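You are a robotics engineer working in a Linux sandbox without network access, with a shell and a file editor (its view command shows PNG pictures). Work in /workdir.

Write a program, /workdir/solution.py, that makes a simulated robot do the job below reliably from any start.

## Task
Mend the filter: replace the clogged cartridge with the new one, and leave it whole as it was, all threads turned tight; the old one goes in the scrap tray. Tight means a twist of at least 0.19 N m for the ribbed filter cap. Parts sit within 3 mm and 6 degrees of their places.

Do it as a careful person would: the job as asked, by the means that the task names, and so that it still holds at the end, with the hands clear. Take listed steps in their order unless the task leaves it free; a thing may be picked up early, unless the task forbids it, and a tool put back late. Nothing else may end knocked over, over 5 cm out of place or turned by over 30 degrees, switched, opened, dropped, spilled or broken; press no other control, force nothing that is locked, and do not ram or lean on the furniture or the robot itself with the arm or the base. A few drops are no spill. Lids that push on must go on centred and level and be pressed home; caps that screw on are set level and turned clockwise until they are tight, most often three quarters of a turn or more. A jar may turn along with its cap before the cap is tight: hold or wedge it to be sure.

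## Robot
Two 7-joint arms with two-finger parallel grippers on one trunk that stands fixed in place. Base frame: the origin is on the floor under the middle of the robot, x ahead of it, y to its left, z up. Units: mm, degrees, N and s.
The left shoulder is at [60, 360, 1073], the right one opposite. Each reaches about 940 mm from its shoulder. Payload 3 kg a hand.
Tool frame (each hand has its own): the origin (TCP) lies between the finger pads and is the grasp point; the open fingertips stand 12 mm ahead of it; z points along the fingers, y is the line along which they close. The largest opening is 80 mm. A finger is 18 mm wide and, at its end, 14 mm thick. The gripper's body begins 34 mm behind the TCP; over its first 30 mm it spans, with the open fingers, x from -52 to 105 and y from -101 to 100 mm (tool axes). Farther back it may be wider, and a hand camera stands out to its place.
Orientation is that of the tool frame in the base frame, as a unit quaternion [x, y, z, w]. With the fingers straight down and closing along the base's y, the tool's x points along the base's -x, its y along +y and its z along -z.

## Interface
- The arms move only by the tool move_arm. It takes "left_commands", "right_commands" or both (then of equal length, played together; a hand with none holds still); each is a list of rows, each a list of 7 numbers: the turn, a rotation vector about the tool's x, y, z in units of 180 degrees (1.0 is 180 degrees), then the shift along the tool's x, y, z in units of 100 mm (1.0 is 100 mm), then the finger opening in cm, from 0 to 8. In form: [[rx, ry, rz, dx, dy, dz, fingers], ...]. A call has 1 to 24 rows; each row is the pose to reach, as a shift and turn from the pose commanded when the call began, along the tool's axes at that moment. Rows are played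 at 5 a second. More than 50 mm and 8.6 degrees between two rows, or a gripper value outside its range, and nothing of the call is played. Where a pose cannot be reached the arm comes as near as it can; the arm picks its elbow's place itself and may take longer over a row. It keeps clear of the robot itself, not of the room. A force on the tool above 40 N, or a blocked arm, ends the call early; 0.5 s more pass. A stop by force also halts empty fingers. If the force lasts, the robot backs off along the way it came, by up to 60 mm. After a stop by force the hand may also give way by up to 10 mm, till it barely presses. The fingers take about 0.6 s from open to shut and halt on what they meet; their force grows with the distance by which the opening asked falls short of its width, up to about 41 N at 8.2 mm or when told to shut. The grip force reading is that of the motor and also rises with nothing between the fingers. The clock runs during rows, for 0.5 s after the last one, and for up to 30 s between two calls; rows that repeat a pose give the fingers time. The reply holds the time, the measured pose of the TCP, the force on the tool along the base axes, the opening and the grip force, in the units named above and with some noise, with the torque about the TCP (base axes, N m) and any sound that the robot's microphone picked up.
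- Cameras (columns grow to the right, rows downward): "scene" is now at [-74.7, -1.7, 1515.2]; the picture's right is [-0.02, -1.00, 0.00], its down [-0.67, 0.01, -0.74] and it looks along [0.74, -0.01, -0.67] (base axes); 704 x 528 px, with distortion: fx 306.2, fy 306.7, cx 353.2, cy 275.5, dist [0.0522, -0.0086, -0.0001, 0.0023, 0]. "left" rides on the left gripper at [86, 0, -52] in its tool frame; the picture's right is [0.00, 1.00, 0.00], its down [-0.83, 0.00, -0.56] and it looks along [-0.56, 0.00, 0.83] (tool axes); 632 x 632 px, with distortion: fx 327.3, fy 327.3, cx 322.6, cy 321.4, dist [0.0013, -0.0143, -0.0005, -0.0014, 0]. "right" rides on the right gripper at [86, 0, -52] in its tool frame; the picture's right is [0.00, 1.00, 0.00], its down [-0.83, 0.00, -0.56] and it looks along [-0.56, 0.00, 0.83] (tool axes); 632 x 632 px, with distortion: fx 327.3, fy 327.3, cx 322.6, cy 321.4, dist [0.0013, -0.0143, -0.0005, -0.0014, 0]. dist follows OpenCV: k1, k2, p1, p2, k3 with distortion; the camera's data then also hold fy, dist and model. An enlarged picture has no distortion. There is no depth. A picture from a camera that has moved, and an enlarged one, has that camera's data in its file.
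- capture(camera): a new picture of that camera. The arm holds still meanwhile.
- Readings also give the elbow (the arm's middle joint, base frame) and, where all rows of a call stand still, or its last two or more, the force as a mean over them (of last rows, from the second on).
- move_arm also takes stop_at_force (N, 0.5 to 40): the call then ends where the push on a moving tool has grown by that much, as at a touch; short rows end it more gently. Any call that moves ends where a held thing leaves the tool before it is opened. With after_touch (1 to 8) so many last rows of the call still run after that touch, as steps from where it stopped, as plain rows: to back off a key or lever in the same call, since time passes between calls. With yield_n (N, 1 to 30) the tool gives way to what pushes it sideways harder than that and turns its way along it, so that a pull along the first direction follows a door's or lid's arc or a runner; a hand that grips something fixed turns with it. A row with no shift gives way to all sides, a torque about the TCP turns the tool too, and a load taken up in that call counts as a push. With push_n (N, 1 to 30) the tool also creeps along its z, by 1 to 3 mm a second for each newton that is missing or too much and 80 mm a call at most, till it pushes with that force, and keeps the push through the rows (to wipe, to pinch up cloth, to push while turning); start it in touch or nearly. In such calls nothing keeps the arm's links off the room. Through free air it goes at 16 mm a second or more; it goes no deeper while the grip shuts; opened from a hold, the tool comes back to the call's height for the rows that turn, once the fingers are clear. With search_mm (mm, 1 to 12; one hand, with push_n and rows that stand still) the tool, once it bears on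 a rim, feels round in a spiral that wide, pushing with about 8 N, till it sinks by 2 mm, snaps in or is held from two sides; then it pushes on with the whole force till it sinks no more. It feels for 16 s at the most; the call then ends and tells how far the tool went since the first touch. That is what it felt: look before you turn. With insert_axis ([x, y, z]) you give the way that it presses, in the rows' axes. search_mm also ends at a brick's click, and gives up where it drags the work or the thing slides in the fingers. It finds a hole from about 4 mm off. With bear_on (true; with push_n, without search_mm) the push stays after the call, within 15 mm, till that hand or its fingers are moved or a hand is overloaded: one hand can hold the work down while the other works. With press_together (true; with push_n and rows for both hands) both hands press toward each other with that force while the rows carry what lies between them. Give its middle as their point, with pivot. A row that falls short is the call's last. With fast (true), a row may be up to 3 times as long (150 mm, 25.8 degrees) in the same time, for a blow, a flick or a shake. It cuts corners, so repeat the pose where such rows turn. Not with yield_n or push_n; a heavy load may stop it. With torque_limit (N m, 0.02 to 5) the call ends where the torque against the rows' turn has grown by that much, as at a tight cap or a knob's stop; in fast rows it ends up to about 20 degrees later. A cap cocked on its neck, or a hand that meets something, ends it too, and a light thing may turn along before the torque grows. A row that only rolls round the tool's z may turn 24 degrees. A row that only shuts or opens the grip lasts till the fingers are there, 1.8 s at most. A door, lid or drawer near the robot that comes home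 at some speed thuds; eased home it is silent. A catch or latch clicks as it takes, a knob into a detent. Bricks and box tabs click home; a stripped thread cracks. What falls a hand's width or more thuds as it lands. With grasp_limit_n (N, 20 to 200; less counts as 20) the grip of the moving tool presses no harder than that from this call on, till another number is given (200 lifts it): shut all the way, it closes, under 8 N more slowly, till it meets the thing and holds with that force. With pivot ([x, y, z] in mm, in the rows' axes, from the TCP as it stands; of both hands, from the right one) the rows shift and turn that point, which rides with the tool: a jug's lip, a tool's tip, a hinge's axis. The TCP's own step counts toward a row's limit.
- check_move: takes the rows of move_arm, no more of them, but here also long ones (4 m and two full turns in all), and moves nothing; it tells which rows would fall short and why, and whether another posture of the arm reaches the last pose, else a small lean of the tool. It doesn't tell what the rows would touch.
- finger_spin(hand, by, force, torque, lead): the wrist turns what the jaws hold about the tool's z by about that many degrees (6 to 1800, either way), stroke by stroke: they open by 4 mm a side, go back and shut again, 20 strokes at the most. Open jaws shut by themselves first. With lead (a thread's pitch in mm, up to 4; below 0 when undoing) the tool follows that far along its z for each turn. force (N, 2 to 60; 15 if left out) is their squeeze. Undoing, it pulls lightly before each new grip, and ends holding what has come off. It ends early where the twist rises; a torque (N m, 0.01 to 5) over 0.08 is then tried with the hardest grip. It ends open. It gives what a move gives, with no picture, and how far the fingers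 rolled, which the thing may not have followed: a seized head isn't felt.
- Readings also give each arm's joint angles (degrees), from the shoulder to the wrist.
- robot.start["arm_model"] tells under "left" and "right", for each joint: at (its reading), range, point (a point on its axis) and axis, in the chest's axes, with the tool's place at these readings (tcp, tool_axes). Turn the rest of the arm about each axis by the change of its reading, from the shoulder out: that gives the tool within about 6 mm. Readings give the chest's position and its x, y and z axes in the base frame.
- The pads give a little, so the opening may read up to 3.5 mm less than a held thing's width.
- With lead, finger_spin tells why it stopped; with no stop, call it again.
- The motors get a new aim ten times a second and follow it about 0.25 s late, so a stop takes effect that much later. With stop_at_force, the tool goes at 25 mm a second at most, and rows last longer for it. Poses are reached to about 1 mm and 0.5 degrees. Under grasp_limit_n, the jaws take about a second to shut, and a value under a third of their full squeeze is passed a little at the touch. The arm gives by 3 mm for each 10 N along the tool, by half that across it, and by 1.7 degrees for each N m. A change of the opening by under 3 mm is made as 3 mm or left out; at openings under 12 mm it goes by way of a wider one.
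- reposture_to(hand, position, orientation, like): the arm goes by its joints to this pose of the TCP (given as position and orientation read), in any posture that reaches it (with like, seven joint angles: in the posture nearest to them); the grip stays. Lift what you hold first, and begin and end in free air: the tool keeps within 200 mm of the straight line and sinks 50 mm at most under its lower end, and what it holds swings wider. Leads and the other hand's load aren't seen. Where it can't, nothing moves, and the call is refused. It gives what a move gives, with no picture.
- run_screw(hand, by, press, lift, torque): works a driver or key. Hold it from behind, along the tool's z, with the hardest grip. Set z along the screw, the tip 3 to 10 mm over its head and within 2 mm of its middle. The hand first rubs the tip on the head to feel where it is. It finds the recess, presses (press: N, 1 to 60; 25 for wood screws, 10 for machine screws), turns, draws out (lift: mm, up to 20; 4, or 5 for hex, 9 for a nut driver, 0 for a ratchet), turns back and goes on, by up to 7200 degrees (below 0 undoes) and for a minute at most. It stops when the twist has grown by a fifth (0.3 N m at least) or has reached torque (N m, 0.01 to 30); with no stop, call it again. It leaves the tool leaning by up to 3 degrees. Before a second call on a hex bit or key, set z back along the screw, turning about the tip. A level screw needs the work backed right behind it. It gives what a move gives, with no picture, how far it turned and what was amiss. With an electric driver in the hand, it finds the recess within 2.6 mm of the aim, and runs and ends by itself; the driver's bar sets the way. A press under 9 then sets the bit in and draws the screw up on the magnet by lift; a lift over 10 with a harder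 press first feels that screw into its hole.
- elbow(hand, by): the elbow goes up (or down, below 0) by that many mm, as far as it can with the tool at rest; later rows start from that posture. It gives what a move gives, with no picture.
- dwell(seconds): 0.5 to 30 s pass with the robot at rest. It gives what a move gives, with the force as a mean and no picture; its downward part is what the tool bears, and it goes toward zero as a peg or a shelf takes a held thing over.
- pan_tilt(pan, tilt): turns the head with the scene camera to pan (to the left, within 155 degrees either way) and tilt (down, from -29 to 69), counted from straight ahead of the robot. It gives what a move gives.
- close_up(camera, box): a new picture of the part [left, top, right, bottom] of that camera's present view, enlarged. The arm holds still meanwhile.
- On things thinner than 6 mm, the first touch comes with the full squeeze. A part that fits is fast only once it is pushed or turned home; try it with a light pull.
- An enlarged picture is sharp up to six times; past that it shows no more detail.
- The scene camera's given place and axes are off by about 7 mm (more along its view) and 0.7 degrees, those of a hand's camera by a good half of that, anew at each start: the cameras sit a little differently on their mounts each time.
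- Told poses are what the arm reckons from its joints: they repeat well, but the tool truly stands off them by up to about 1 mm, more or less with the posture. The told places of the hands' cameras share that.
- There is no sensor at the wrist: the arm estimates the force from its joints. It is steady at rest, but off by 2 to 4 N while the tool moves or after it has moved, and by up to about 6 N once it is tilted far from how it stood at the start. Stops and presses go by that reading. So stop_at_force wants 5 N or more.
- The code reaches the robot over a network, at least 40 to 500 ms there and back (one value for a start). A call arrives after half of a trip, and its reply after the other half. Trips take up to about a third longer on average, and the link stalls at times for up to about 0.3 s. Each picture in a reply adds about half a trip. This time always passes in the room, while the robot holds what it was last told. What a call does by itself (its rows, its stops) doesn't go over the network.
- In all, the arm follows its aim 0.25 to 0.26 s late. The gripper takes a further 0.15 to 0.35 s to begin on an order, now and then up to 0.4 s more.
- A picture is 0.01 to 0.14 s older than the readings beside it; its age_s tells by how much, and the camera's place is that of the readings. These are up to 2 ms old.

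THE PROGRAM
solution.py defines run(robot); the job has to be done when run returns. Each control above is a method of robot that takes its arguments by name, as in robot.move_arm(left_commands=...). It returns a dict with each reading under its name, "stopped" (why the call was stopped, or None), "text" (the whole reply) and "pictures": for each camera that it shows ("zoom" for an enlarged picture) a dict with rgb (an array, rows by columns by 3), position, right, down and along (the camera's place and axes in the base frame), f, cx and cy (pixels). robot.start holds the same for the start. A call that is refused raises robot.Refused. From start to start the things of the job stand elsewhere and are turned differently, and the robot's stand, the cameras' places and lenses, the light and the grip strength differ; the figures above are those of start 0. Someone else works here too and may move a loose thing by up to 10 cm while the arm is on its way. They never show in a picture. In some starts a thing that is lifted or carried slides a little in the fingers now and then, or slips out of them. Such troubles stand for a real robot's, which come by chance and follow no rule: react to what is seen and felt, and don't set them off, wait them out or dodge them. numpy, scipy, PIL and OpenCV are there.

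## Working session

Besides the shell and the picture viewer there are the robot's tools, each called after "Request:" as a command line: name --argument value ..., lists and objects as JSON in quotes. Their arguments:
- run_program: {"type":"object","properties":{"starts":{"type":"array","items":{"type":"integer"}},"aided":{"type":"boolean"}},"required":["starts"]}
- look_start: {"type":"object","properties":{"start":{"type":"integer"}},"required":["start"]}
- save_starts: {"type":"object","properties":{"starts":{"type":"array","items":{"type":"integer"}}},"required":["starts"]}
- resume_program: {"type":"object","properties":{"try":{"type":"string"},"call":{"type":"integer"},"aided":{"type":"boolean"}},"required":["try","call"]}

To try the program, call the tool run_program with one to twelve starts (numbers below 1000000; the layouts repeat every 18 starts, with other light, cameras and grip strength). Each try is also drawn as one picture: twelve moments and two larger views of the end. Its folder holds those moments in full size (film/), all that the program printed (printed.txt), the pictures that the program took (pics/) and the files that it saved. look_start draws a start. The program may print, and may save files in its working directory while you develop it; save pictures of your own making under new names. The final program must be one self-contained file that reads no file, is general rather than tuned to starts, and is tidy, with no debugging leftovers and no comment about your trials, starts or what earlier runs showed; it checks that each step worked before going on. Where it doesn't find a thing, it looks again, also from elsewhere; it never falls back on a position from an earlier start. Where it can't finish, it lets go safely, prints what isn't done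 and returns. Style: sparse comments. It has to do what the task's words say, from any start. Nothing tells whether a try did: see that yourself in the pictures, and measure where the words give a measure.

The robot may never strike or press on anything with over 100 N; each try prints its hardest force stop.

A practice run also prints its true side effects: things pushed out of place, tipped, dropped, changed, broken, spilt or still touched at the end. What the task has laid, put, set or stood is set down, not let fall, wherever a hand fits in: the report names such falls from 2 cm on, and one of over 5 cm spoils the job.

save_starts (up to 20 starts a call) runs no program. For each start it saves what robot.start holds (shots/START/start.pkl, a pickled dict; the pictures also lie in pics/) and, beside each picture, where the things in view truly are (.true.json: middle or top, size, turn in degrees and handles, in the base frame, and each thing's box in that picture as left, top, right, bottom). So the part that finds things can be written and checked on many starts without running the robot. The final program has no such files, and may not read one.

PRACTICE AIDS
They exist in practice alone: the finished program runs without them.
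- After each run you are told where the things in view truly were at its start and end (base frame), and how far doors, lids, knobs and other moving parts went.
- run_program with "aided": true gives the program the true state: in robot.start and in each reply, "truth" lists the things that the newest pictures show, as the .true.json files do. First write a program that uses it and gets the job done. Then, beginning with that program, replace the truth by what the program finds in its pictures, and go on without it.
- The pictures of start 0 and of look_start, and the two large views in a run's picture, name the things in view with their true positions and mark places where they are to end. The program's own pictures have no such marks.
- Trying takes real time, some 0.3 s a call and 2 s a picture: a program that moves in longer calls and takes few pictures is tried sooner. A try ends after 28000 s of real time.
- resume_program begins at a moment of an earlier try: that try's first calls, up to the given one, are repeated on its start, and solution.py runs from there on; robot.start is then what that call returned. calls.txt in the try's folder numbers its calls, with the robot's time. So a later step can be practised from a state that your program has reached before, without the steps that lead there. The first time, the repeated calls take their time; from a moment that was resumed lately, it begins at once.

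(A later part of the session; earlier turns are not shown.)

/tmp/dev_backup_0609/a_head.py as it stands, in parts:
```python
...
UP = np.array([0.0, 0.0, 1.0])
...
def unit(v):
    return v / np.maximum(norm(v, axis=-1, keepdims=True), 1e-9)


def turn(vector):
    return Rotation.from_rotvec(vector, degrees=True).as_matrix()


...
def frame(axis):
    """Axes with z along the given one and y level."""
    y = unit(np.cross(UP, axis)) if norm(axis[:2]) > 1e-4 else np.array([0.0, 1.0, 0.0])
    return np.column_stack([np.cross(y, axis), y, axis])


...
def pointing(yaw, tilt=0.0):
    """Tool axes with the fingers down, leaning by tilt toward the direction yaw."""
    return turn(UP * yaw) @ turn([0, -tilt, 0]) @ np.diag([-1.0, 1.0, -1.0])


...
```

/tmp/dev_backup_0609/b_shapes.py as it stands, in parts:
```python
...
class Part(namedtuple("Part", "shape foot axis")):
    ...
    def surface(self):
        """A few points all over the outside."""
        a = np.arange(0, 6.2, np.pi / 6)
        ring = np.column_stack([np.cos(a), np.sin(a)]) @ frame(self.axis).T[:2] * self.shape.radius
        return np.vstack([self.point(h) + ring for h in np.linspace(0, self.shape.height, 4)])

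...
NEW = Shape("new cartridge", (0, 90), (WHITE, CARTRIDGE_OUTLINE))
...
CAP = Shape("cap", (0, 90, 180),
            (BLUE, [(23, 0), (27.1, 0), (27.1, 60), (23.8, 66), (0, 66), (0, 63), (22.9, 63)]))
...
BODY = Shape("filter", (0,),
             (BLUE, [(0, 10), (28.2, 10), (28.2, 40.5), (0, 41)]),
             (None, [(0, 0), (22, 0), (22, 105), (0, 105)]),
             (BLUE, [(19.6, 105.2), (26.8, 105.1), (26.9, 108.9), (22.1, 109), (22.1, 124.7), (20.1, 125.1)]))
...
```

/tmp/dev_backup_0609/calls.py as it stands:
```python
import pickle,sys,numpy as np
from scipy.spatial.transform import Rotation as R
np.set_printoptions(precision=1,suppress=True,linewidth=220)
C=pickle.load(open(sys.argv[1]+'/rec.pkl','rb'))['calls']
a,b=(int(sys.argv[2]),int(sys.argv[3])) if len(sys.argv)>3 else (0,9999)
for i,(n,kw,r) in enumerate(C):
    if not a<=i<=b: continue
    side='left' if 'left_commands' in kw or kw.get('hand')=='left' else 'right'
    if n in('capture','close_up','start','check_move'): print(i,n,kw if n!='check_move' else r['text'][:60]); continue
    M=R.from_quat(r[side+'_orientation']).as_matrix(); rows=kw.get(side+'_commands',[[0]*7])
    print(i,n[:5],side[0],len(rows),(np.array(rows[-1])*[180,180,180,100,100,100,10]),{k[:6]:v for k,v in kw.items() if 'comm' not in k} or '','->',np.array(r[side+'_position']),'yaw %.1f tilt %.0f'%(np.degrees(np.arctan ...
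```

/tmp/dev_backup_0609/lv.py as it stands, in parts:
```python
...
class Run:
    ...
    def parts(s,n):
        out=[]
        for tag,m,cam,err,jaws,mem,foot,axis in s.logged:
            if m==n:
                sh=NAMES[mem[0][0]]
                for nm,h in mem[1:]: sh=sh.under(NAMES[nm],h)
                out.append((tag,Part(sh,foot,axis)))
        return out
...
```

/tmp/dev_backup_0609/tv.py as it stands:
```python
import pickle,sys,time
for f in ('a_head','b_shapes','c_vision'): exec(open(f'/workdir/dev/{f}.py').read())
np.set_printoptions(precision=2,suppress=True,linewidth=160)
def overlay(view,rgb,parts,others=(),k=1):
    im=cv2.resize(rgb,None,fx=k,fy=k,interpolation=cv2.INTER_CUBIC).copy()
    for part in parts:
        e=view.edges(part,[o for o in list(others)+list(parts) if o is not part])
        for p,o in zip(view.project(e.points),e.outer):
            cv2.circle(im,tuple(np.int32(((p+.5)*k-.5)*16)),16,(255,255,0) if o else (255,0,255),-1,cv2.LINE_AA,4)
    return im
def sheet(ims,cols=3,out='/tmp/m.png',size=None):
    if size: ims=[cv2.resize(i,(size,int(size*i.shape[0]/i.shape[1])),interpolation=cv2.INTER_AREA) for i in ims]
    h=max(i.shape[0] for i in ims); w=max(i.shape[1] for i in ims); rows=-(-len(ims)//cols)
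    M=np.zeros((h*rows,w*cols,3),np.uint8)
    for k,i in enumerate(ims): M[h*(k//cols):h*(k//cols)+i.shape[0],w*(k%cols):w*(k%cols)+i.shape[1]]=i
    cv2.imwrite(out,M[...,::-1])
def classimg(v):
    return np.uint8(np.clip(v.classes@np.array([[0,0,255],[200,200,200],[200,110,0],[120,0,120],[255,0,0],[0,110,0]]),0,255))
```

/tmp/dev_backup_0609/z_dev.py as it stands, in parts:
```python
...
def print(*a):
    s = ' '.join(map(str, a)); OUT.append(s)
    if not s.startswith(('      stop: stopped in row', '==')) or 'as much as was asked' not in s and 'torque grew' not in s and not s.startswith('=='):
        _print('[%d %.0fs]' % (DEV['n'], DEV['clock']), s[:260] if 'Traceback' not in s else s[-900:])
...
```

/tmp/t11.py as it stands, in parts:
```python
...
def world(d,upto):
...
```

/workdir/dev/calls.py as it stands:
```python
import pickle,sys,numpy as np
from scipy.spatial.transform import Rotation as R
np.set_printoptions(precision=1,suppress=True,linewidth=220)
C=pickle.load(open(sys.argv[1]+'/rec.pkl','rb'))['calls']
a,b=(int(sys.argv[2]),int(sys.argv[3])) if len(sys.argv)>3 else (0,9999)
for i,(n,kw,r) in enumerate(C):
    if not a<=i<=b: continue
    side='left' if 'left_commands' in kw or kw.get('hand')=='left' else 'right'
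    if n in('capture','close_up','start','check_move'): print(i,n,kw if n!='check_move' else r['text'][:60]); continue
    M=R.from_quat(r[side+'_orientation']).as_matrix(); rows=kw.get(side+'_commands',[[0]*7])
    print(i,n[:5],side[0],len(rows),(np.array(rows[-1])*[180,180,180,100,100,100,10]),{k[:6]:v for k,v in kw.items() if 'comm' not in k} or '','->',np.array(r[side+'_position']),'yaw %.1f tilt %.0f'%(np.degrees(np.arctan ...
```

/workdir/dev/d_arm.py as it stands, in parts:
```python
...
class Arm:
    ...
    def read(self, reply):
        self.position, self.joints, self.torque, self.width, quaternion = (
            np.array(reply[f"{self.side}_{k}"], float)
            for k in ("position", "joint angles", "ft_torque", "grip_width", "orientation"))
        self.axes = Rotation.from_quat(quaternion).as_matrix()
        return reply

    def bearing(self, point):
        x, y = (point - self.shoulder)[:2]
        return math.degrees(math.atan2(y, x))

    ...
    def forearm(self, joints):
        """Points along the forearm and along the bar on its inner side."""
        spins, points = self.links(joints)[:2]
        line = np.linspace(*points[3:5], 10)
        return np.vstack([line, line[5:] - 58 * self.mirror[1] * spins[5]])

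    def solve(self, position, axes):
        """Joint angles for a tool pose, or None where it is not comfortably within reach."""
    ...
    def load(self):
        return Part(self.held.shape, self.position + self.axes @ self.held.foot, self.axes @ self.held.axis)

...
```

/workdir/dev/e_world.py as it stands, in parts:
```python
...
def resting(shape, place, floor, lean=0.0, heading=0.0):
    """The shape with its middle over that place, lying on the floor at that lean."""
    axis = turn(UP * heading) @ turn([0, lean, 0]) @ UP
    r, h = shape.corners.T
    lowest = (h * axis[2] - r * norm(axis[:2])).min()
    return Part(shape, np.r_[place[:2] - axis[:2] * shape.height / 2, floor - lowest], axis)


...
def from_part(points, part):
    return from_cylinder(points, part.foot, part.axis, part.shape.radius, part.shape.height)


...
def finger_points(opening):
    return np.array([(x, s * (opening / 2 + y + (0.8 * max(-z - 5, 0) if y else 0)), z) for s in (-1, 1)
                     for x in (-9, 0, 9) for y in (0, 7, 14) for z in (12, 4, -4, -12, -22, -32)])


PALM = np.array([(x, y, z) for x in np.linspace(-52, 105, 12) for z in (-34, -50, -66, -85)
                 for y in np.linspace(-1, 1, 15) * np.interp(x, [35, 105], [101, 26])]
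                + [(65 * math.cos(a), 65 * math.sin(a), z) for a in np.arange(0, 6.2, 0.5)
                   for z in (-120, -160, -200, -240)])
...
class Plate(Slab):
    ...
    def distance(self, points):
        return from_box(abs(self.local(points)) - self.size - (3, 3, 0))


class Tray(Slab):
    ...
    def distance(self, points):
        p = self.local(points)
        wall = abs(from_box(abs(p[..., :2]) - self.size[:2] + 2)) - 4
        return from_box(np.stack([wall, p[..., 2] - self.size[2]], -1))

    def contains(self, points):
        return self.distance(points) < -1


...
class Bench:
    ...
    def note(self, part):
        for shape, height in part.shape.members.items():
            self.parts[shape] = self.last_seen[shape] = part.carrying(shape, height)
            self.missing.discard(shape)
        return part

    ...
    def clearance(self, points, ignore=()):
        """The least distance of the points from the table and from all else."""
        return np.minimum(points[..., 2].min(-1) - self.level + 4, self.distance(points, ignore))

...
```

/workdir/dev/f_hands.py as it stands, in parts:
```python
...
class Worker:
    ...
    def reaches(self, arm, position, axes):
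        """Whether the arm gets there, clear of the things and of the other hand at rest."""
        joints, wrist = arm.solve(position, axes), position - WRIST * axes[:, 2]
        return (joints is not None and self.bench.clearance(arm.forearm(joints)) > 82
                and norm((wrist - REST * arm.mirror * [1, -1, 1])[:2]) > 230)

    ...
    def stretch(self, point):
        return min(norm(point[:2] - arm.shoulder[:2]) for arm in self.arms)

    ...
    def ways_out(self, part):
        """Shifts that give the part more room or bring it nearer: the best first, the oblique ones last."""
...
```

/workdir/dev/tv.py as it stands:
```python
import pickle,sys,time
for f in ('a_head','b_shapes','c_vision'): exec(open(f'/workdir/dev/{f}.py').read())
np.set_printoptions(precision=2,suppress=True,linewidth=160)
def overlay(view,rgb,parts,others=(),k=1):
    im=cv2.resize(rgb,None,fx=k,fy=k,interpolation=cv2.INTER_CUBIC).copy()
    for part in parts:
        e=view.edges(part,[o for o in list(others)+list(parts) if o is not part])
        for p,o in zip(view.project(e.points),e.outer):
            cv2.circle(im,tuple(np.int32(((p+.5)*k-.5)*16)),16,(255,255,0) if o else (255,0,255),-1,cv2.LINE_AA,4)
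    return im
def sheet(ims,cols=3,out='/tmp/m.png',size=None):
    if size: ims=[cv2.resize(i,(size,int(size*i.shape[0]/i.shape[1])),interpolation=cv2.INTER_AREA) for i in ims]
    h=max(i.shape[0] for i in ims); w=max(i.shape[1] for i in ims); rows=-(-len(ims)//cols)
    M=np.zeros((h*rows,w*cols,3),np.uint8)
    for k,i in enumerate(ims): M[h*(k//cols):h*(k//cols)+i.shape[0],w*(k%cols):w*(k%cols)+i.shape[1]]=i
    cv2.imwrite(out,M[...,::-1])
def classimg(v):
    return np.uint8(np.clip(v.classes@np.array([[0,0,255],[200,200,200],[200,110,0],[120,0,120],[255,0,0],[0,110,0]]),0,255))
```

```bash
cd /workdir; cat runs/040_start28/printed.txt | head -60; grep -n "" runs/040_start28/log.txt | sed -n 40,140p | cut -c1-220
```

```text
[172 315s]       stop: stopped in row 5 (right hand): the held thing left the tool; the commanded pose is now the measured one
[172 315s] Trouble: the new cartridge slipped out of the fingers.
[230 445s] Trouble: the new cartridge is nowhere to be seen.
[291 588s] Trouble: the new cartridge is nowhere to be seen.
[347 724s] Trouble: the new cartridge is nowhere to be seen.
[403 864s] Trouble: the new cartridge is nowhere to be seen.
[456 1003s] Trouble: the new cartridge is nowhere to be seen.
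[513 1147s] Trouble: the new cartridge is nowhere to be seen.
[609 1380s] Trouble: the new cartridge cannot be gripped where it is.
[624 1438s] Trouble: the new cartridge cannot be gripped where it is.
[639 1497s] Trouble: the new cartridge cannot be gripped where it is.
[654 1556s] Trouble: the new cartridge cannot be gripped where it is.
[669 1614s] Trouble: the new cartridge cannot be gripped where it is.
[684 1673s] Trouble: the new cartridge cannot be gripped where it is.
[690 1716s] Not done: insert new, insert stopper, put cap on, tighten, check.
[690 1716s] cpu 900 clock 1716.2 MB 398
40:146  271s there   old car+ [678. 362. 799.] 0* [ 0.72  0.02 -0.26  0.01]
41:154  286s first   filter [738.  27. 802.] 0* [0.76]
42:157  292s study   filter [738.  27. 803.] 0* [0.74 0.69]
43:157  292s INSERT_NEW 
44:160  297s first   new car [885. -87. 795.] 1* [0.79]
45:163  302s study   new car [885. -87. 795.] 0* [0.79 0.75]
46:166  304s there   new car [886. -87. 795.] 0* [0.74 0.39 0.02 0.02]
47:168  309s closed  33.5
48:      stop: stopped in row 5 (right hand): the held thing left the tool; the commanded pose is now the measured one
49:Trouble: the new cartridge slipped out of the fingers.
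50:179  326s first   filter [737.  27. 802.] 0* [0.81]
51:182  331s study   filter [738.  27. 803.] 0* [0.75 0.7 ]
52:182  331s seated  new car [738.  25. 825.] 1* [  0.21  -0.26  -1.24 -12.59]
53:182  331s FIND_DROPPED_PARTS 
54:187  340s first   new car [903. -12. 758.] 90* [0.38 0.79 0.48 0.37 0.36 0.33 0.23]
55:195  352s sighted new car [915. -15. 758.] 90* 0.67
56:195  352s sighted new car [915. -16. 758.] 90* 0.67
57:195  352s sighted new car [915. -15. 758.] 88* 0.64
58:195  352s sighted new car [972. -36. 758.] 90* 0.55
59:195  352s sighted new car [972. -36. 758.] 90* 0.55
60:195  352s sighted new car [972. -36. 758.] 90* 0.55
61:195  352s sighted new car [1030.  500.  758.] 91* 0.55
62:195  352s sighted new car [1137.  548.  758.] 87* 0.54
63:195  352s sighted new car [1138.  548.  758.] 88* 0.54
64:195  352s sighted new car [925.  24. 758.] 93* 0.52
65:195  352s sighted new car [953.  71. 758.] 90* 0.51
66:195  352s sighted new car [925. -59. 758.] 86* 0.51
67:195  352s sighted new car [967.  94. 758.] 89* 0.51
68:195  352s sighted new car [924. -59. 758.] 85* 0.51
69:195  352s sighted new car [971.  93. 758.] 90* 0.5
70:195  352s sighted new car [925.  25. 758.] 91* 0.5
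71:195  352s sighted new car [920.  18. 758.] 92* 0.49
72:195  352s sighted new car [928. -64. 758.] 86* 0.49
73:204  383s first   new car [958. 249. 758.] 95* [0.46 0.47 0.46 0.45 0.44 0.44 0.4 ]
74:207  389s study   new car [958. 249. 759.] 99* [0.47 0.32]
75:Trouble: the new cartridge is nowhere to be seen.
76:236  457s first   filter [737.  27. 802.] 0* [0.81]
77:239  462s study   filter [738.  27. 803.] 0* [0.76 0.7 ]
78:239  462s seated  new car [738.  27. 837.] 0* [ 0.16  0.22  0.26 -0.16]
79:239  462s FIND_DROPPED_PARTS 
80:243  470s first   new car [ 820. -400.  795.] 0* [0.]
81:251  479s sighted new car [916. -15. 758.] 90* 0.68
82:251  479s sighted new car [915. -15. 758.] 89* 0.65
83:251  479s sighted new car [912. -16. 758.] 88* 0.62
84:251  479s sighted new car [972. -36. 758.] 90* 0.55
85:251  479s sighted new car [972. -36. 758.] 90* 0.55
86:251  479s sighted new car [972. -36. 758.] 90* 0.55
87:251  479s sighted new car [1037.  501.  758.] 92* 0.55
88:251  479s sighted new car [1136.  547.  758.] 87* 0.54
89:251  479s sighted new car [951. 248. 758.] 94* 0.54
90:251  479s sighted new car [954.  71. 758.] 90* 0.53
91:251  479s sighted new car [925.  25. 758.] 91* 0.52
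92:251  479s sighted new car [967.  94. 758.] 89* 0.52
93:251  479s sighted new car [995. 484. 795.] 0* 0.52
94:251  479s sighted new car [925. -59. 758.] 85* 0.51
95:251  479s sighted new car [924. -60. 758.] 85* 0.51
96:251  479s sighted new car [925.  23. 758.] 93* 0.51
97:251  479s sighted new car [926. -59. 758.] 86* 0.5
98:251  479s sighted new car [1139.  545.  758.] 89* 0.47
99:260  513s first   new car [958. 249. 758.] 95* [0.46 0.46 0.45 0.45 0.45 0.42 0.4 ]
100:263  519s study   new car [958. 249. 759.] 97* [0.46 0.3 ]
101:271  539s first   new car [957.  28. 758.] 92* [0.46 0.49 0.48 0.44 0.43 0.41 0.31]
102:Trouble: the new cartridge is nowhere to be seen.
103:297  601s first   filter [738.  27. 802.] 0* [0.81]
104:300  606s study   filter [738.  27. 803.] 0* [0.75 0.69]
105:300  606s seated  new car [738.  27. 837.] 0* [ 0.15  0.33 -0.2  -0.13]
106:300  606s FIND_DROPPED_PARTS 
107:304  614s first   new car [ 820. -401.  795.] 0* [0.]
108:312  623s sighted new car [916. -15. 758.] 91* 0.67
109:312  623s sighted new car [916. -16. 758.] 90* 0.66
110:312  623s sighted new car [915. -15. 758.] 88* 0.65
111:312  623s sighted new car [1029.  498.  758.] 90* 0.57
112:312  623s sighted new car [972. -36. 758.] 90* 0.56
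113:312  623s sighted new car [972. -36. 758.] 90* 0.55
114:312  623s sighted new car [972. -36. 758.] 90* 0.55
115:312  623s sighted new car [1137.  546.  758.] 87* 0.54
116:312  623s sighted new car [1138.  546.  758.] 88* 0.54
117:312  623s sighted new car [925.  24. 758.] 92* 0.52
118:312  623s sighted new car [966.  94. 758.] 89* 0.51
119:312  623s sighted new car [925. -59. 758.] 86* 0.51
120:312  623s sighted new car [925.  25. 758.] 91* 0.51
121:312  623s sighted new car [925. -59. 758.] 85* 0.51
122:312  623s sighted new car [953.  71. 758.] 90* 0.51
123:312  623s sighted new car [923. -59. 758.] 86* 0.51
124:312  623s sighted new car [1022.  494.  758.] 89* 0.5
125:312  623s sighted new car [920.  18. 758.] 92* 0.48
126:321  660s first   new car [958. 172. 757.] 91* [0.45 0.46 0.46 0.46 0.45 0.45 0.4 ]
127:324  664s first   new car [957.  28. 758.] 91* [0.45 0.48 0.48 0.46 0.42 0.37 0.31]
128:Trouble: the new cartridge is nowhere to be seen.
129:353  736s first   filter [738.  27. 802.] 0* [0.81]
130:356  741s study   filter [738.  27. 803.] 0* [0.76 0.7 ]
131:356  741s seated  new car [738.  27. 837.] 0* [ 0.17  0.16  0.7  -0.03]
132:356  741s FIND_DROPPED_PARTS 
133:360  749s first   new car [ 820. -401.  795.] 0* [0.]
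134:368  758s sighted new car [916. -15. 758.] 91* 0.67
135:368  758s sighted new car [916. -16. 758.] 90* 0.67
136:368  758s sighted new car [915. -15. 758.] 89* 0.64
137:368  758s sighted new car [972. -36. 758.] 90* 0.55
138:368  758s sighted new car [972. -36. 758.] 90* 0.55
139:368  758s sighted new car [1135.  549.  758.] 87* 0.55
140:368  758s sighted new car [972. -36. 758.] 90* 0.55
```

View /workdir/runs/040_start28/film.png

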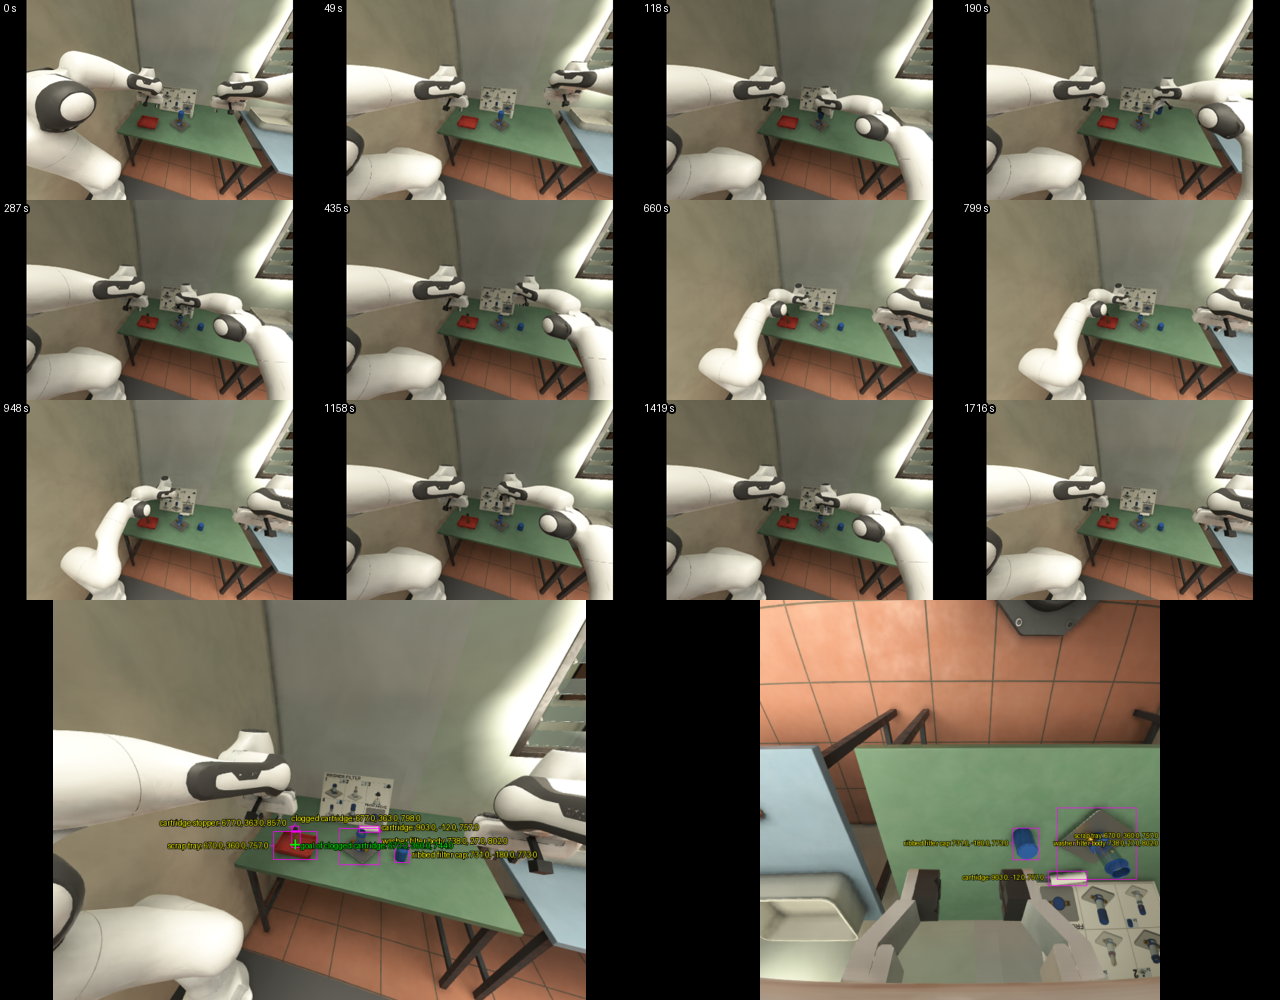

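```bash
cd /workdir; cat /tmp/t11.py; cat /tmp/e7.py; cat /tmp/v.py; grep -n "" runs/040_start28/log.txt | grep -v sighted | sed -n 95,150p | cut -c1-200; python3 dev/calls.py runs/040_start28 164 190 | cut -c1-220
```

```text
exec(open('/workdir/dev/lv.py').read())
for f in ('f_hands','g_job'): exec(open(f'/workdir/dev/{f}.py').read())
def log(*a): pass
def world(d,upto):
    r=Run(d)
    class R: start=r.calls[0][2]
    w=Job(R); w.bench=b=bench_of(r,0)
    for tag,n,cam,err,jaws,mem,foot,axis in r.logged:
        if n<=upto and tag in('study','seated','there'):
            sh=NAMES[mem[0][0]]
            if tag=='seated' and sh in (OLD,STOPPER): continue
            b.note(Part(sh,foot,axis))
    return r,w,b
if __name__=='__main__':
    r,w,b=world('/workdir/runs/035_start16',274)
    b.note(resting(CAP,np.array([730.,-330]),b.level))
    for s,p in b.parts.items(): print(s.name,p.middle,p.lean)
    print(b.tray, b.level)
    st=b.parts[STOPPER]
    for lean in (37,60,120,140,180):
        goals=w.parking(STOPPER,lean,np.array([520,st.middle[1]/2]),100)
        grips=[g for g in grips_on(STOPPER,st.lean,False) if goals and len(w.stances(g,goals[0])[1])]
        best=[]
        for g in grips:
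            hull,opt=w.stances(g,st)
            if len(opt): best.append(max(b.clearance(st.foot+hull@a.T,{STOPPER}) for a in opt))
        print(lean,len(goals),len(grips),len(best),np.sort(best)[-5:])
    old=b.parts[OLD]
    for lean in (0,90):
        goals=w.parking(OLD,lean,np.array([520,old.middle[1]/2]),100); best=[]
        for g in grips_on(OLD,90,False):
            hull,opt=w.stances(g,old)
            if len(opt): best.append(max(b.clearance(old.foot+hull@a.T,{OLD}) for a in opt))
        print(lean,len(goals),np.sort(best)[-5:])
    print(list(w.ways_out(st)))
exec(open('/workdir/dev/lv.py').read())
for f in ('f_hands','g_job'): exec(open(f'/workdir/dev/{f}.py').read())
import types
rng=np.random.default_rng(int(sys.argv[2])); shape={'s':STOPPER,'n':NEW,'c':CAP,'o':OLD}[sys.argv[1]]
def log(*a): pass
cnt=Counter()
for d in ['019_start100','019_start102','019_start104','018_start7','022_start208','020_start110','020_start106','020_start117']:
    r=Run('/workdir/runs/'+d); job=Job(types.SimpleNamespace(start=r.calls[0][2])); job.bench=b=bench_of(r,0)
    T={t['name']:np.array(t['centre']) for t in r.calls[0][2]['truth'] if 'centre' in t}
    b.parts={}; body=b.note(resting(BODY,T['washer filter body'],741))
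    b.plate=Plate(body.foot,turn(UP*[t['yaw'] for t in r.calls[0][2]['truth'] if t['name']=='washer filter body'][0]))
    if shape in (STOPPER,CAP): b.note(body.carrying(NEW,43))
    if shape is not OLD: b.note(resting(OLD,b.tray.origin,745))
    if shape is not CAP: b.note(resting(CAP,body.foot+[30,-150,0],741))
    goal=body.carrying(shape,SEATS[shape]); goals=[goal]
    if shape is OLD: goals=[resting(OLD,b.tray.origin,745,90,h) for h in (90,270)]
    n=0; keep=dict(b.parts)
    while n<int(sys.argv[3]):
        place=body.foot+np.r_[rng.normal(0,110,2),0]+[20,40 if shape in (OLD,STOPPER) else -40,0]
        lean=rng.choice(shape.leans[1:]); part=resting(shape,place,741+4*b.in_tray(place)+10*b.plate.covers(place),lean,rng.uniform(0,360))
        b.parts.pop(shape,None)
        if b.distance(part.point(np.linspace(0,shape.height,5)[:,None])+UP*0)<(shape.radius*.9 if shape is not STOPPER else 8) or b.from_edge(place)<20: continue
        if job.stretch(part.middle)>860: continue
        n+=1; t0=time.time(); s='%s %s lean %d tray %d dbody %d plate %d dcard %d:'%(d[-8:],np.int32(part.middle),lean,b.in_tray(place),norm((part.middle-body.foot)[:2]),b.plate.covers(place),b.card.distance(part.surface()).min())
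        done=set()
        for _ in range(6):
            b.note(part)
            gg=goals if shape is not OLD or part.lean>45 else [resting(OLD,b.tray.origin,745)]; plan=job.plan(part,gg,gg[0].lean<45)
            if plan: s+=' DIRECT'; break
            plan=next(filter(None,map(job.stopover,[part]+[o for o in b.others(part) if o.shape not in done and not b.in_filter(o) and norm((o.middle-part.middle)[:2])<150])),None)
            if plan and plan.part.shape is not shape:
                s+=' move %s'%plan.part.shape.name; b.note(plan.goal); done.add(plan.part.shape); continue
            if not plan:
                p=next(((way,arm,x) for way,arm in itertools.product(job.ways_out(part),job.by_nearness(part)) for x in job.pushing_poses(arm,part,way)),None)
                if not p: s+=' NONE(%d ways)'%len(list(job.ways_out(part))); break
                s+=' push %s %s tilt %d h %d'%(np.int32(p[0][:2]),p[1].side[0],angle(-p[2][2][:,2],UP),p[2][0][2]-741); part=part.shifted(p[0]); continue
            s+=' via %d'%(plan.goal.lean)
            g=plan.goal; l=min(shape.leans,key=lambda l:abs(l-g.lean)); part=resting(shape,g.middle,741,l,math.degrees(math.atan2(g.axis[1],g.axis[0])))
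        b.parts=dict(keep); cnt[(s.count('via'),'push' in s,s.endswith('DIRECT'))]+=1
        if not s.endswith('DIRECT'): print(s,'%.0fs'%(time.time()-t0),flush=True)
print(cnt)
import sys
exec(open('/workdir/dev/lv.py').read())
r=Run(sys.argv[1]); ims=[cv2.resize(r.rgb(int(n)),(480,480),interpolation=cv2.INTER_AREA) for n in sys.argv[2:]]
while len(ims)%3: ims.append(0*ims[0])
cv2.imwrite('/tmp/v.png',np.vstack([np.hstack(ims[i:i+3]) for i in range(0,len(ims),3)])[...,::-1])
203:486 1076s first   new car [958. 249. 758.] 95* [0.44 0.46 0.45 0.45 0.45 0.44 0.4 ]
204:489 1083s study   new car [958. 249. 758.] 98* [0.45 0.3 ]
205:Trouble: the new cartridge is nowhere to be seen.
206:519 1159s first   filter [738.  27. 803.] 0* [0.81]
207:522 1164s study   filter [738.  27. 803.] 0* [0.76 0.7 ]
208:522 1164s seated  new car [738.  25. 825.] 1* [  0.23   0.14  -1.38 -12.15]
209:522 1164s FIND_DROPPED_PARTS 
210:526 1173s first   new car [ 820. -400.  795.] 0* [0.]
229:543 1219s first   new car [960. 249. 758.] 98* [0.49 0.47 0.45 0.45 0.45 0.43 0.4 ]
230:546 1225s study   new car [959. 247. 756.] 90* [0.46 0.4 ]
231:573 1298s first   filter [738.  27. 802.] 0* [0.77]
232:576 1303s study   filter [738.  27. 802.] 0* [0.73 0.68]
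233:576 1303s INSERT_NEW 
234:584 1320s first   new car [996. 292. 758.] 78* [0.51 0.52 0.49 0.46 0.45 0.43 0.4 ]
235:587 1324s first   new car [997. 295. 758.] 82* [0.51 0.51 0.48 0.46 0.36 0.32 0.27]
236:590 1332s study   new car [997. 294. 758.] 82* [0.47 0.22]
238:606 1372s first   new car [904. -14. 758.] 87* [0.35 0.78 0.51 0.5  0.39 0.35 0.28]
239:609 1380s study   new car [903. -12. 758.] 90* [0.79 0.78]
240:Trouble: the new cartridge cannot be gripped where it is.
241:614 1419s first   filter [738.  27. 802.] 0* [0.77]
242:617 1424s study   filter [738.  27. 802.] 0* [0.74 0.69]
243:617 1424s INSERT_NEW 
244:621 1431s first   new car [903. -12. 758.] 90* [0.81 0.79 0.51 0.46 0.42 0.39 0.34]
245:624 1438s study   new car [903. -12. 758.] 90* [0.79 0.78]
246:Trouble: the new cartridge cannot be gripped where it is.
247:629 1477s first   filter [738.  27. 802.] 0* [0.77]
248:632 1482s study   filter [738.  27. 802.] 0* [0.74 0.68]
249:632 1482s INSERT_NEW 
250:636 1490s first   new car [903. -12. 758.] 90* [0.81 0.79 0.51 0.42 0.39 0.37 0.34]
251:639 1497s study   new car [903. -12. 758.] 90* [0.79 0.78]
252:Trouble: the new cartridge cannot be gripped where it is.
253:644 1536s first   filter [738.  27. 802.] 0* [0.77]
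254:647 1541s study   filter [738.  27. 803.] 0* [0.74 0.68]
255:647 1541s INSERT_NEW 
256:651 1548s first   new car [904. -12. 758.] 90* [0.81 0.79 0.51 0.46 0.42 0.4  0.33]
257:654 1556s study   new car [904. -12. 757.] 90* [0.79 0.78]
258:Trouble: the new cartridge cannot be gripped where it is.
259:659 1595s first   filter [738.  27. 802.] 0* [0.76]
260:662 1600s study   filter [738.  27. 802.] 0* [0.73 0.68]
261:662 1600s INSERT_NEW 
262:666 1607s first   new car [903. -12. 758.] 90* [0.81 0.8  0.5  0.47 0.42 0.4  0.35]
263:669 1614s study   new car [903. -12. 758.] 90* [0.79 0.78]
264:Trouble: the new cartridge cannot be gripped where it is.
265:674 1653s first   filter [738.  27. 802.] 0* [0.77]
266:677 1658s study   filter [738.  27. 802.] 0* [0.74 0.68]
267:677 1658s INSERT_NEW 
268:681 1666s first   new car [903. -12. 758.] 90* [0.81 0.79 0.5  0.46 0.42 0.39 0.34]
269:684 1673s study   new car [903. -12. 758.] 90* [0.79 0.78]
270:Trouble: the new cartridge cannot be gripped where it is.
271:Not done: insert new, insert stopper, put cap on, tighten, check.
272:cpu 900 clock 1716.2 MB 398
164 check_move every row is in reach
165 move_ r 4 [ -1.4  -0.2  -3.1 -12.3   0.4  36.3  54.9]  -> [885.2 -87.2 884.9] yaw 21.6 tilt 20 w 55.1 F [0.1, 0.6, 1.3] Tz -0.04 [18 71  0 38  2 50 -4] 
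166 capture {'camera': 'right'}
167 move_ r 13 [ 0.  -0.  -0.  15.5 -0.  42.3 54.9] {'stop_a': 9} -> [885.5 -87.6 839.1] yaw 21.6 tilt 20 w 55.1 F [-0.7, 0.8, 3.1] Tz -0.15 [18 78  0 30  2 50 -4] 
168 move_ r 2 [0. 0. 0. 0. 0. 0. 0.] {'grasp_': 200} -> [885.5 -87.5 839.2] yaw 21.6 tilt 20 w 33.5 F [-0.8, 0.8, 3.0] Tz -0.16 [18 78  0 30  2 50 -4] 
169 move_ r 10 [  0.    0.    0.   -4.1   0.1 -11.3   0. ] {'stop_a': 10} -> [885.6 -87.4 851.3] yaw 21.6 tilt 20 w 33.5 F [-0.7, 1.5, 1.3] Tz -0.12 [18 76  0 33  2 50 -4] 
170 move_ r 4 [  0.    0.    0.   -6.2   0.2 -17.    0. ]  -> [884.7 -87.3 869.7] yaw 21.6 tilt 20 w 33.5 F [-1.4, 0.1, 2.2] Tz -0.04 [18 72  0 37  2 49 -4] 
171 check_move every row is in reach
172 move_ r 11 [   0.     0.     0.   -37.9    0.6 -103.3    0. ]  -> [885.  -87.  919.1] yaw 21.6 tilt 20 w 0.0 F [-0.9, 0.2, 0.5] Tz -0.11 [18 67  0 38  1 53 -4] stopped in row 5 (right hand):
173 move_ r 2 [0. 0. 0. 0. 0. 0. 0.]  -> [885.  -87.  919.5] yaw 21.6 tilt 20 w 0.0 F [-0.7, 0.3, 0.6] Tz -0.05 [18 67  0 38  1 53 -4] 
174 move_ r 2 [ 0.  0.  0.  0.  0.  0. 30.]  -> [885.  -87.  919.4] yaw 21.6 tilt 20 w 30.0 F [-0.8, 0.3, 0.7] Tz -0.06 [18 67  0 38  1 53 -4] 
175 move_ r 6 [  0.    0.    0.  -14.4   0.3 -39.3  30. ]  -> [885.3 -86.9 960.7] yaw 21.6 tilt 20 w 30.0 F [-0.5, 0.8, 1.3] Tz -0.1 [18 66  0 35  1 58 -4] 
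176 check_move every row is in reach
177 move_ r 4 [  0.    0.    0.   -6.8   0.1 -18.6  30. ]  -> [884.5 -87.1 980.4] yaw 21.6 tilt 20 w 30.0 F [-0.1, 0.5, 1.5] Tz -0.07 [18 66  0 32  1 60 -4] 
178 move_ r 21 [-15.2  16.3 -87.2  79.2 160.2 -59.3  30. ]  -> [ 737.9   26.6 1010.6] yaw 109.7 tilt 0 w 30.0 F [-1.0, 0.1, 0.4] Tz 0.0 [ 23  52  12  47 -10  80 -76] 
179 capture {'camera': 'right'}
180 check_move every row is in reach
181 move_ r 18 [ 0.   0.  80.  -0.3  0.3 15.7 30. ]  -> [737.5  27.  994.9] yaw 29.8 tilt 0 w 30.0 F [1.4, -0.9, 1.4] Tz 0.04 [28 51  1 50 -1 77  0] 
182 capture {'camera': 'right'}
183 check_move every row is in reach
184 move_ r 4 [ 0.   0.   0.  -0.   0.  -6.4 30. ]  -> [ 737.5   27.1 1000.9] yaw 29.8 tilt 0 w 30.0 F [0.6, 0.2, 0.0] Tz 0.08 [28 51  1 49 -1 78  0] 
185 move_ r 17 [  15.2  -14.8  -67.8  -53.1 -168.4   -0.1   30. ]  -> [ 867.3  -92.4 1001.2] yaw 97.7 tilt 20 w 30.0 F [-1.2, 0.9, 1.1] Tz -0.06 [ 13  55  10  50 -10  55 -76] 
186 move_ r 7 [ 0.  -0.   0.   6.  33.7 94.  30. ]  -> [867.2 -93.2 901.2] yaw 97.7 tilt 20 w 30.0 F [-0.1, 0.0, 1.6] Tz 0.0 [ 12  60   9  55 -11  44 -75] 
187 capture {'camera': 'right'}
188 check_move every row is in reach
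189 move_ r 23 [ -11.6   19.4   97.2  198.7  150.8 -299.3   30. ]  -> [ 660.2 -340.9 1119.4] yaw 0.1 tilt 0 w 30.0 F [-0.8, -0.8, 1.7] Tz 0.04 [  6   7  -5 102   0  70   1] 
190 repos r 1 [0 0 0 0 0 0 0] {'hand': 'right', 'positi': [660.0599999999997, -340.27000000000027, 1119.8200000000002], 'like': [2.117553660663644, 7.3598001986039865, -0.2536799383201953, 101.95875230123191, -0.00627596
```

```bash
cd /workdir; cat dev/lv.py; cat > /tmp/t28.py <<'E'
exec(open('/tmp/t11.py').read().split("if __name__")[0])
r,w,b=world('/workdir/runs/040_start28',609)
b.note(resting(CAP,np.array([731.,-180]),b.level))
b.plate=Plate(b.parts[BODY].foot,turn(UP*0))
for s,p in b.parts.items(): print(s.name,p.middle,p.lean,p.axis)
print(b.card, b.tray)
new=b.parts[NEW]
print('card dist',b.card.distance(new.surface()).min(), 'stretch',w.stretch(new.middle))
hull = np.vstack([PALM, finger_points(80)])
for arm in w.arms:
  for roll,dist in ((-80,55),(0,70)):
    top=new.middle
    for extra, rise in itertools.product((0, 10, 20, 30, 45), (90, 130)):
        axes = pointing(arm.bearing(top), min(extra, 50)) @ turn(UP * roll * arm.wrist_sense)
        position = top - axes[:, 2] * dist + UP * rise
        q=arm.solve(position,axes)
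        print(arm.side,roll,extra,rise,position[2]>b.level+130,round(b.clearance(position + hull @ axes.T)),q is not None and q.round(),w.reaches(arm,position,axes))
print([x.round() for x in w.ways_out(new)])
E
python3 /tmp/t28.py
```

```text
import pickle,glob,sys,time,os
for f in ('a_head','b_shapes','c_vision','d_arm','e_world'): exec(open(f'/workdir/dev/{f}.py').read())
exec('def overlay'+open('/workdir/dev/tv.py').read().split('def overlay')[1])
np.set_printoptions(precision=2,suppress=True,linewidth=180)
NAMES={s.name:s for s in (NEW,OLD,CAP,STOPPER,BODY)}
TRUE_NAMES = {NEW: 'cartridge', OLD: 'clogged cartridge', CAP: 'ribbed filter cap', STOPPER: 'cartridge stopper', BODY: 'washer filter body'}
class Run:
    def __init__(s,d):
        s.d=d; R=pickle.load(open(d+'/rec.pkl','rb')); s.calls=R['calls']; s.logged=R['views']
        files=[f for f in sorted(glob.glob(d+'/pics/*.png'),key=lambda f:int(os.path.basename(f).split('_')[0])) if not os.path.basename(f).startswith('000')]
        ns=[i for i,c in enumerate(s.calls) if i and c[2].get('pictures')]
        s.file=dict(zip(ns,files)) if len(ns)==len(files) else None
        s.err={}
        for tag,n,cam,err,*_ in s.logged: s.err[cam]=err
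    def rgb(s,n): return cv2.imread(s.file[n])[...,::-1].copy()
    def view(s,n):
        (k,p),=s.calls[n][2]['pictures'].items(); name='scene' if k=='zoom' else k
        cam=Camera(name); cam.error=s.err.get(name,np.zeros(6)).copy()
        for m in sorted(s.file):
            (kk,pp),=s.calls[m][2]['pictures'].items()
            if kk==name and m<n: View(cam,dict(pp,rgb=s.rgb(m))); break
        r=next(c[2] for c in s.calls[n::-1] if 'left_position' in c[2]); jaws=None
        if name!='scene': jaws=(np.array(r[name+'_position']),Rotation.from_quat(r[name+'_orientation']).as_matrix(),r[name+'_grip_width'])
        return View(cam,dict(p,rgb=s.rgb(n)),jaws)
    def truth(s,n,shape):
        for t in s.calls[n][2].get('truth',[]):
            if t['name']==TRUE_NAMES[shape] and 'centre' in t: return t
    def parts(s,n):
        out=[]
        for tag,m,cam,err,jaws,mem,foot,axis in s.logged:
            if m==n:
                sh=NAMES[mem[0][0]]
                for nm,h in mem[1:]: sh=sh.under(NAMES[nm],h)
                out.append((tag,Part(sh,foot,axis)))
        return out
def crop(view,im,point,mm,k,size=420):
    c=(view.project(point)+.5)*k; h=mm*view.scale(point)*k
    M=np.array([[size/2/h,0,size/2-c[0]*size/2/h],[0,size/2/h,size/2-c[1]*size/2/h]])
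    return cv2.warpAffine(im,M,(size,size),flags=cv2.INTER_AREA)
def bench_of(r,upto):
    b=Bench(); n=[l[1] for l in r.logged if l[0]=='new'][0]; v=r.view(n); b.level=741.; b.chart(v); b.find_card(v); b.find_tray(v)
    return b
filter [738.04  26.94 802.49] 0.0038023960295066003 [-0. -0.  1.]
cap [ 731. -180.  774.] 0.0 [0. 0. 1.]
old cartridge [678.36 362.19 799.26] 0.21230108296004815 [-0. -0.  1.]
new cartridge [903.22 -11.63 757.77] 89.85300519688246 [-0.2   0.98  0.  ]
Card(origin=array([949.,  96., 741.]), axes=array([[1., 0., 0.],
       [0., 1., 0.],
       [0., 0., 1.]])) Tray(origin=array([677.5, 362.5, 741. ]), axes=array([[ 0., -1.,  0.],
       [ 1.,  0.,  0.],
       [ 0.,  0.,  1.]]))
card dist 17.313867044560396 stretch 912.2199064567028
right -80 0 90 True 30 False False
right -80 0 130 True 48 False False
right -80 10 90 True 50 False False
right -80 10 130 True 68 False False
right -80 20 90 True 37 False False
right -80 20 130 True 76 False False
right -80 30 90 True 16 [ 20.  67.   5.  49.  -6.  35. -77.] True
right -80 30 130 True 55 [ 20.  63.   5.  50.  -6.  37. -78.] True
right -80 45 90 True 2 [ 15.  62.   8.  67. -24.   7. -63.] True
right -80 45 130 True 22 [ 16.  57.   8.  70. -20.   9. -67.] True
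right 0 0 90 True 54 False False
right 0 0 130 True 72 False False
right 0 10 90 True 73 False False
right 0 10 130 True 91 False False
right 0 20 90 True 59 False False
right 0 20 130 True 95 False False
right 0 30 90 True 39 [22. 62.  2. 55. -2. 33.  1.] True
right 0 30 130 True 74 [22. 59.  2. 55. -2. 36.  1.] True
right 0 45 90 True 13 [21. 58.  2. 74. -6.  4.  4.] True
right 0 45 130 True 43 [21. 53.  2. 75. -5.  6.  3.] True
left -80 0 90 True 30 False False
left -80 0 130 True 48 False False
left -80 10 90 True 50 False False
left -80 10 130 True 68 False False
left -80 20 90 True 37 False False
left -80 20 130 True 74 False False
left -80 30 90 True 14 [ 22.  72.   5.  39.  -6.  39. -78.] True
left -80 30 130 True 51 [ 22.  68.   5.  41.  -5.  41. -78.] True
left -80 45 90 True -4 [ 17.  64.   9.  63. -23.   9. -65.] True
left -80 45 130 True 18 [ 17.  59.   8.  66. -19.  10. -68.] True
left 0 0 90 True 52 False False
left 0 0 130 True 70 False False
left 0 10 90 True 69 False False
left 0 10 130 True 89 False False
left 0 20 90 True 45 False False
left 0 20 130 True 85 False False
left 0 30 90 True 20 [23. 66.  2. 48. -2. 36.  1.] True
left 0 30 130 True 60 [23. 63.  2. 48. -2. 39.  1.] True
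left 0 45 90 True -9 [22. 60.  2. 70. -7.  6.  5.] True
left 0 45 130 True 22 [22. 55.  2. 72. -5.  8.  4.] True
[array([-26., 127.,   0.]), array([-49., -10.,   0.]), array([-10.,  49.,   0.]), array([ -72., -108.,    0.]), array([-28., -42.,   0.]), array([-42.,  28.,   0.])]
```

```bash
cd /workdir; python3 /tmp/v.py runs/040_start28 187 606 609; ls runs/040_start28 runs/040_start28/film
```

```text
runs/040_start28:
calls.txt
film
film.png
log.txt
pics
printed.txt
rec.pkl
solution.py

runs/040_start28/film:
00_0s.png
01_49s.png
02_118s.png
03_190s.png
04_287s.png
05_435s.png
06_660s.png
07_799s.png
08_948s.png
09_1158s.png
10_1419s.png
11_1716s.png
```

```bash
cd /workdir; cat > /tmp/t28b.py <<'E'
exec(open('/tmp/t28.py').read().split("hull = ")[0])
part=new; bench=b; fingers=finger_points(0); top=part.surface()[:,2].max()
across=frame(part.axis)[:,1]
for a in range(0,360,45):
  way=turn(UP*a)@across*50
  for arm in w.arms:
    why=Counter(); good=[]
    for (gap, margin), tilt, yaw, roll, depth in itertools.product(((10, 5), (-6, -4)), (25, 35, 42,50,60), (0, -20,-35, 20,35), range(0, 360, 30), (0.8, 0.55, 0.3)):
            axes = pointing(arm.bearing(part.middle) + yaw, tilt) @ turn(UP * roll)
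            height = top - depth * (top - bench.level) - (fingers @ axes[2]).min()
            line = np.r_[(part.middle - 12 * axes[:, 2])[:2], height] - np.arange(110, 0, -2)[:, None] * unit(way)
            touches = line[part.contains(line[:, None] + fingers @ axes.T).any(1)]
            if not(len(touches) and from_part(touches[0] + PALM @ axes.T, part).min() > 2): why['touch']+=1; continue
            start, end = touches[0] - gap * unit(way), touches[0] + way
            path = np.vstack([start + UP * 40, np.linspace(start, end, 6)])[:, None]
            if not bench.clearance(path + fingers @ axes.T, part.shape.members).min() > margin: why['fing']+=1; continue
            if not bench.clearance(path + PALM @ axes.T, part.shape.members).min() > 6: why['palm']+=1; continue
            if any(arm.solve(p,axes) is None for p in (start,start+UP*60,end)): why['solve']+=1; continue
            if not all(w.reaches(arm,p,axes) for p in (start,start+UP*60,end)): why['forearm']+=1; good.append(('f',round(min(b.clearance(arm.forearm(arm.solve(p,axes))) for p in (start,end))))); continue
            why['ok']+=1; good.append((gap,tilt,yaw,roll,depth))
    print(way.round(),arm.side,dict(why),good[:4],flush=True)
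E
python3 /tmp/t28b.py; python3 - <<'E'
import pickle
R=pickle.load(open('/workdir/runs/040_start28/rec.pkl','rb'))
E
ls shots | head -30
```

```text
filter [738.04  26.94 802.49] 0.0038023960295066003 [-0. -0.  1.]
cap [ 731. -180.  774.] 0.0 [0. 0. 1.]
old cartridge [678.36 362.19 799.26] 0.21230108296004815 [-0. -0.  1.]
new cartridge [903.22 -11.63 757.77] 89.85300519688246 [-0.2   0.98  0.  ]
Card(origin=array([949.,  96., 741.]), axes=array([[1., 0., 0.],
       [0., 1., 0.],
       [0., 0., 1.]])) Tray(origin=array([677.5, 362.5, 741. ]), axes=array([[ 0., -1.,  0.],
       [ 1.,  0.,  0.],
       [ 0.,  0.,  1.]]))
card dist 17.313867044560396 stretch 912.2199064567028
[-49. -10.   0.] right {'fing': 188, 'palm': 676, 'touch': 932, 'solve': 4} []
[-49. -10.   0.] left {'touch': 914, 'fing': 198, 'palm': 687, 'solve': 1} []
[-28. -42.   0.] right {'fing': 44, 'palm': 782, 'touch': 958, 'solve': 16} []
[-28. -42.   0.] left {'fing': 143, 'palm': 1339, 'solve': 18, 'touch': 300} []
[ 10. -49.   0.] right {'palm': 1291, 'solve': 35, 'touch': 474} []
[ 10. -49.   0.] left {'palm': 1766, 'solve': 34} []
[ 42. -28.   0.] right {'palm': 1762, 'touch': 14, 'fing': 20, 'solve': 4} []
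[ 42. -28.   0.] left {'palm': 1774, 'fing': 22, 'solve': 4} []
[49. 10.  0.] right {'palm': 1752, 'fing': 46, 'solve': 2} []
[49. 10.  0.] left {'palm': 1751, 'fing': 42, 'touch': 4, 'solve': 3} []
[28. 42.  0.] right {'palm': 1763, 'solve': 33, 'fing': 4} []
[28. 42.  0.] left {'palm': 1423, 'solve': 33, 'touch': 342, 'fing': 2} []
[-10.  49.   0.] right {'palm': 1630, 'solve': 82, 'touch': 88} []
[-10.  49.   0.] left {'touch': 878, 'palm': 873, 'solve': 49} []
[-42.  28.   0.] right {'fing': 499, 'palm': 696, 'touch': 602, 'solve': 3} []
[-42.  28.   0.] left {'touch': 1258, 'fing': 163, 'palm': 376, 'solve': 3} []
0
1
10
11
12
13
14
15
16
17
18
19
2
20
21
22
23
24
25
26
27
28
29
3
30
31
32
33
34
35
```

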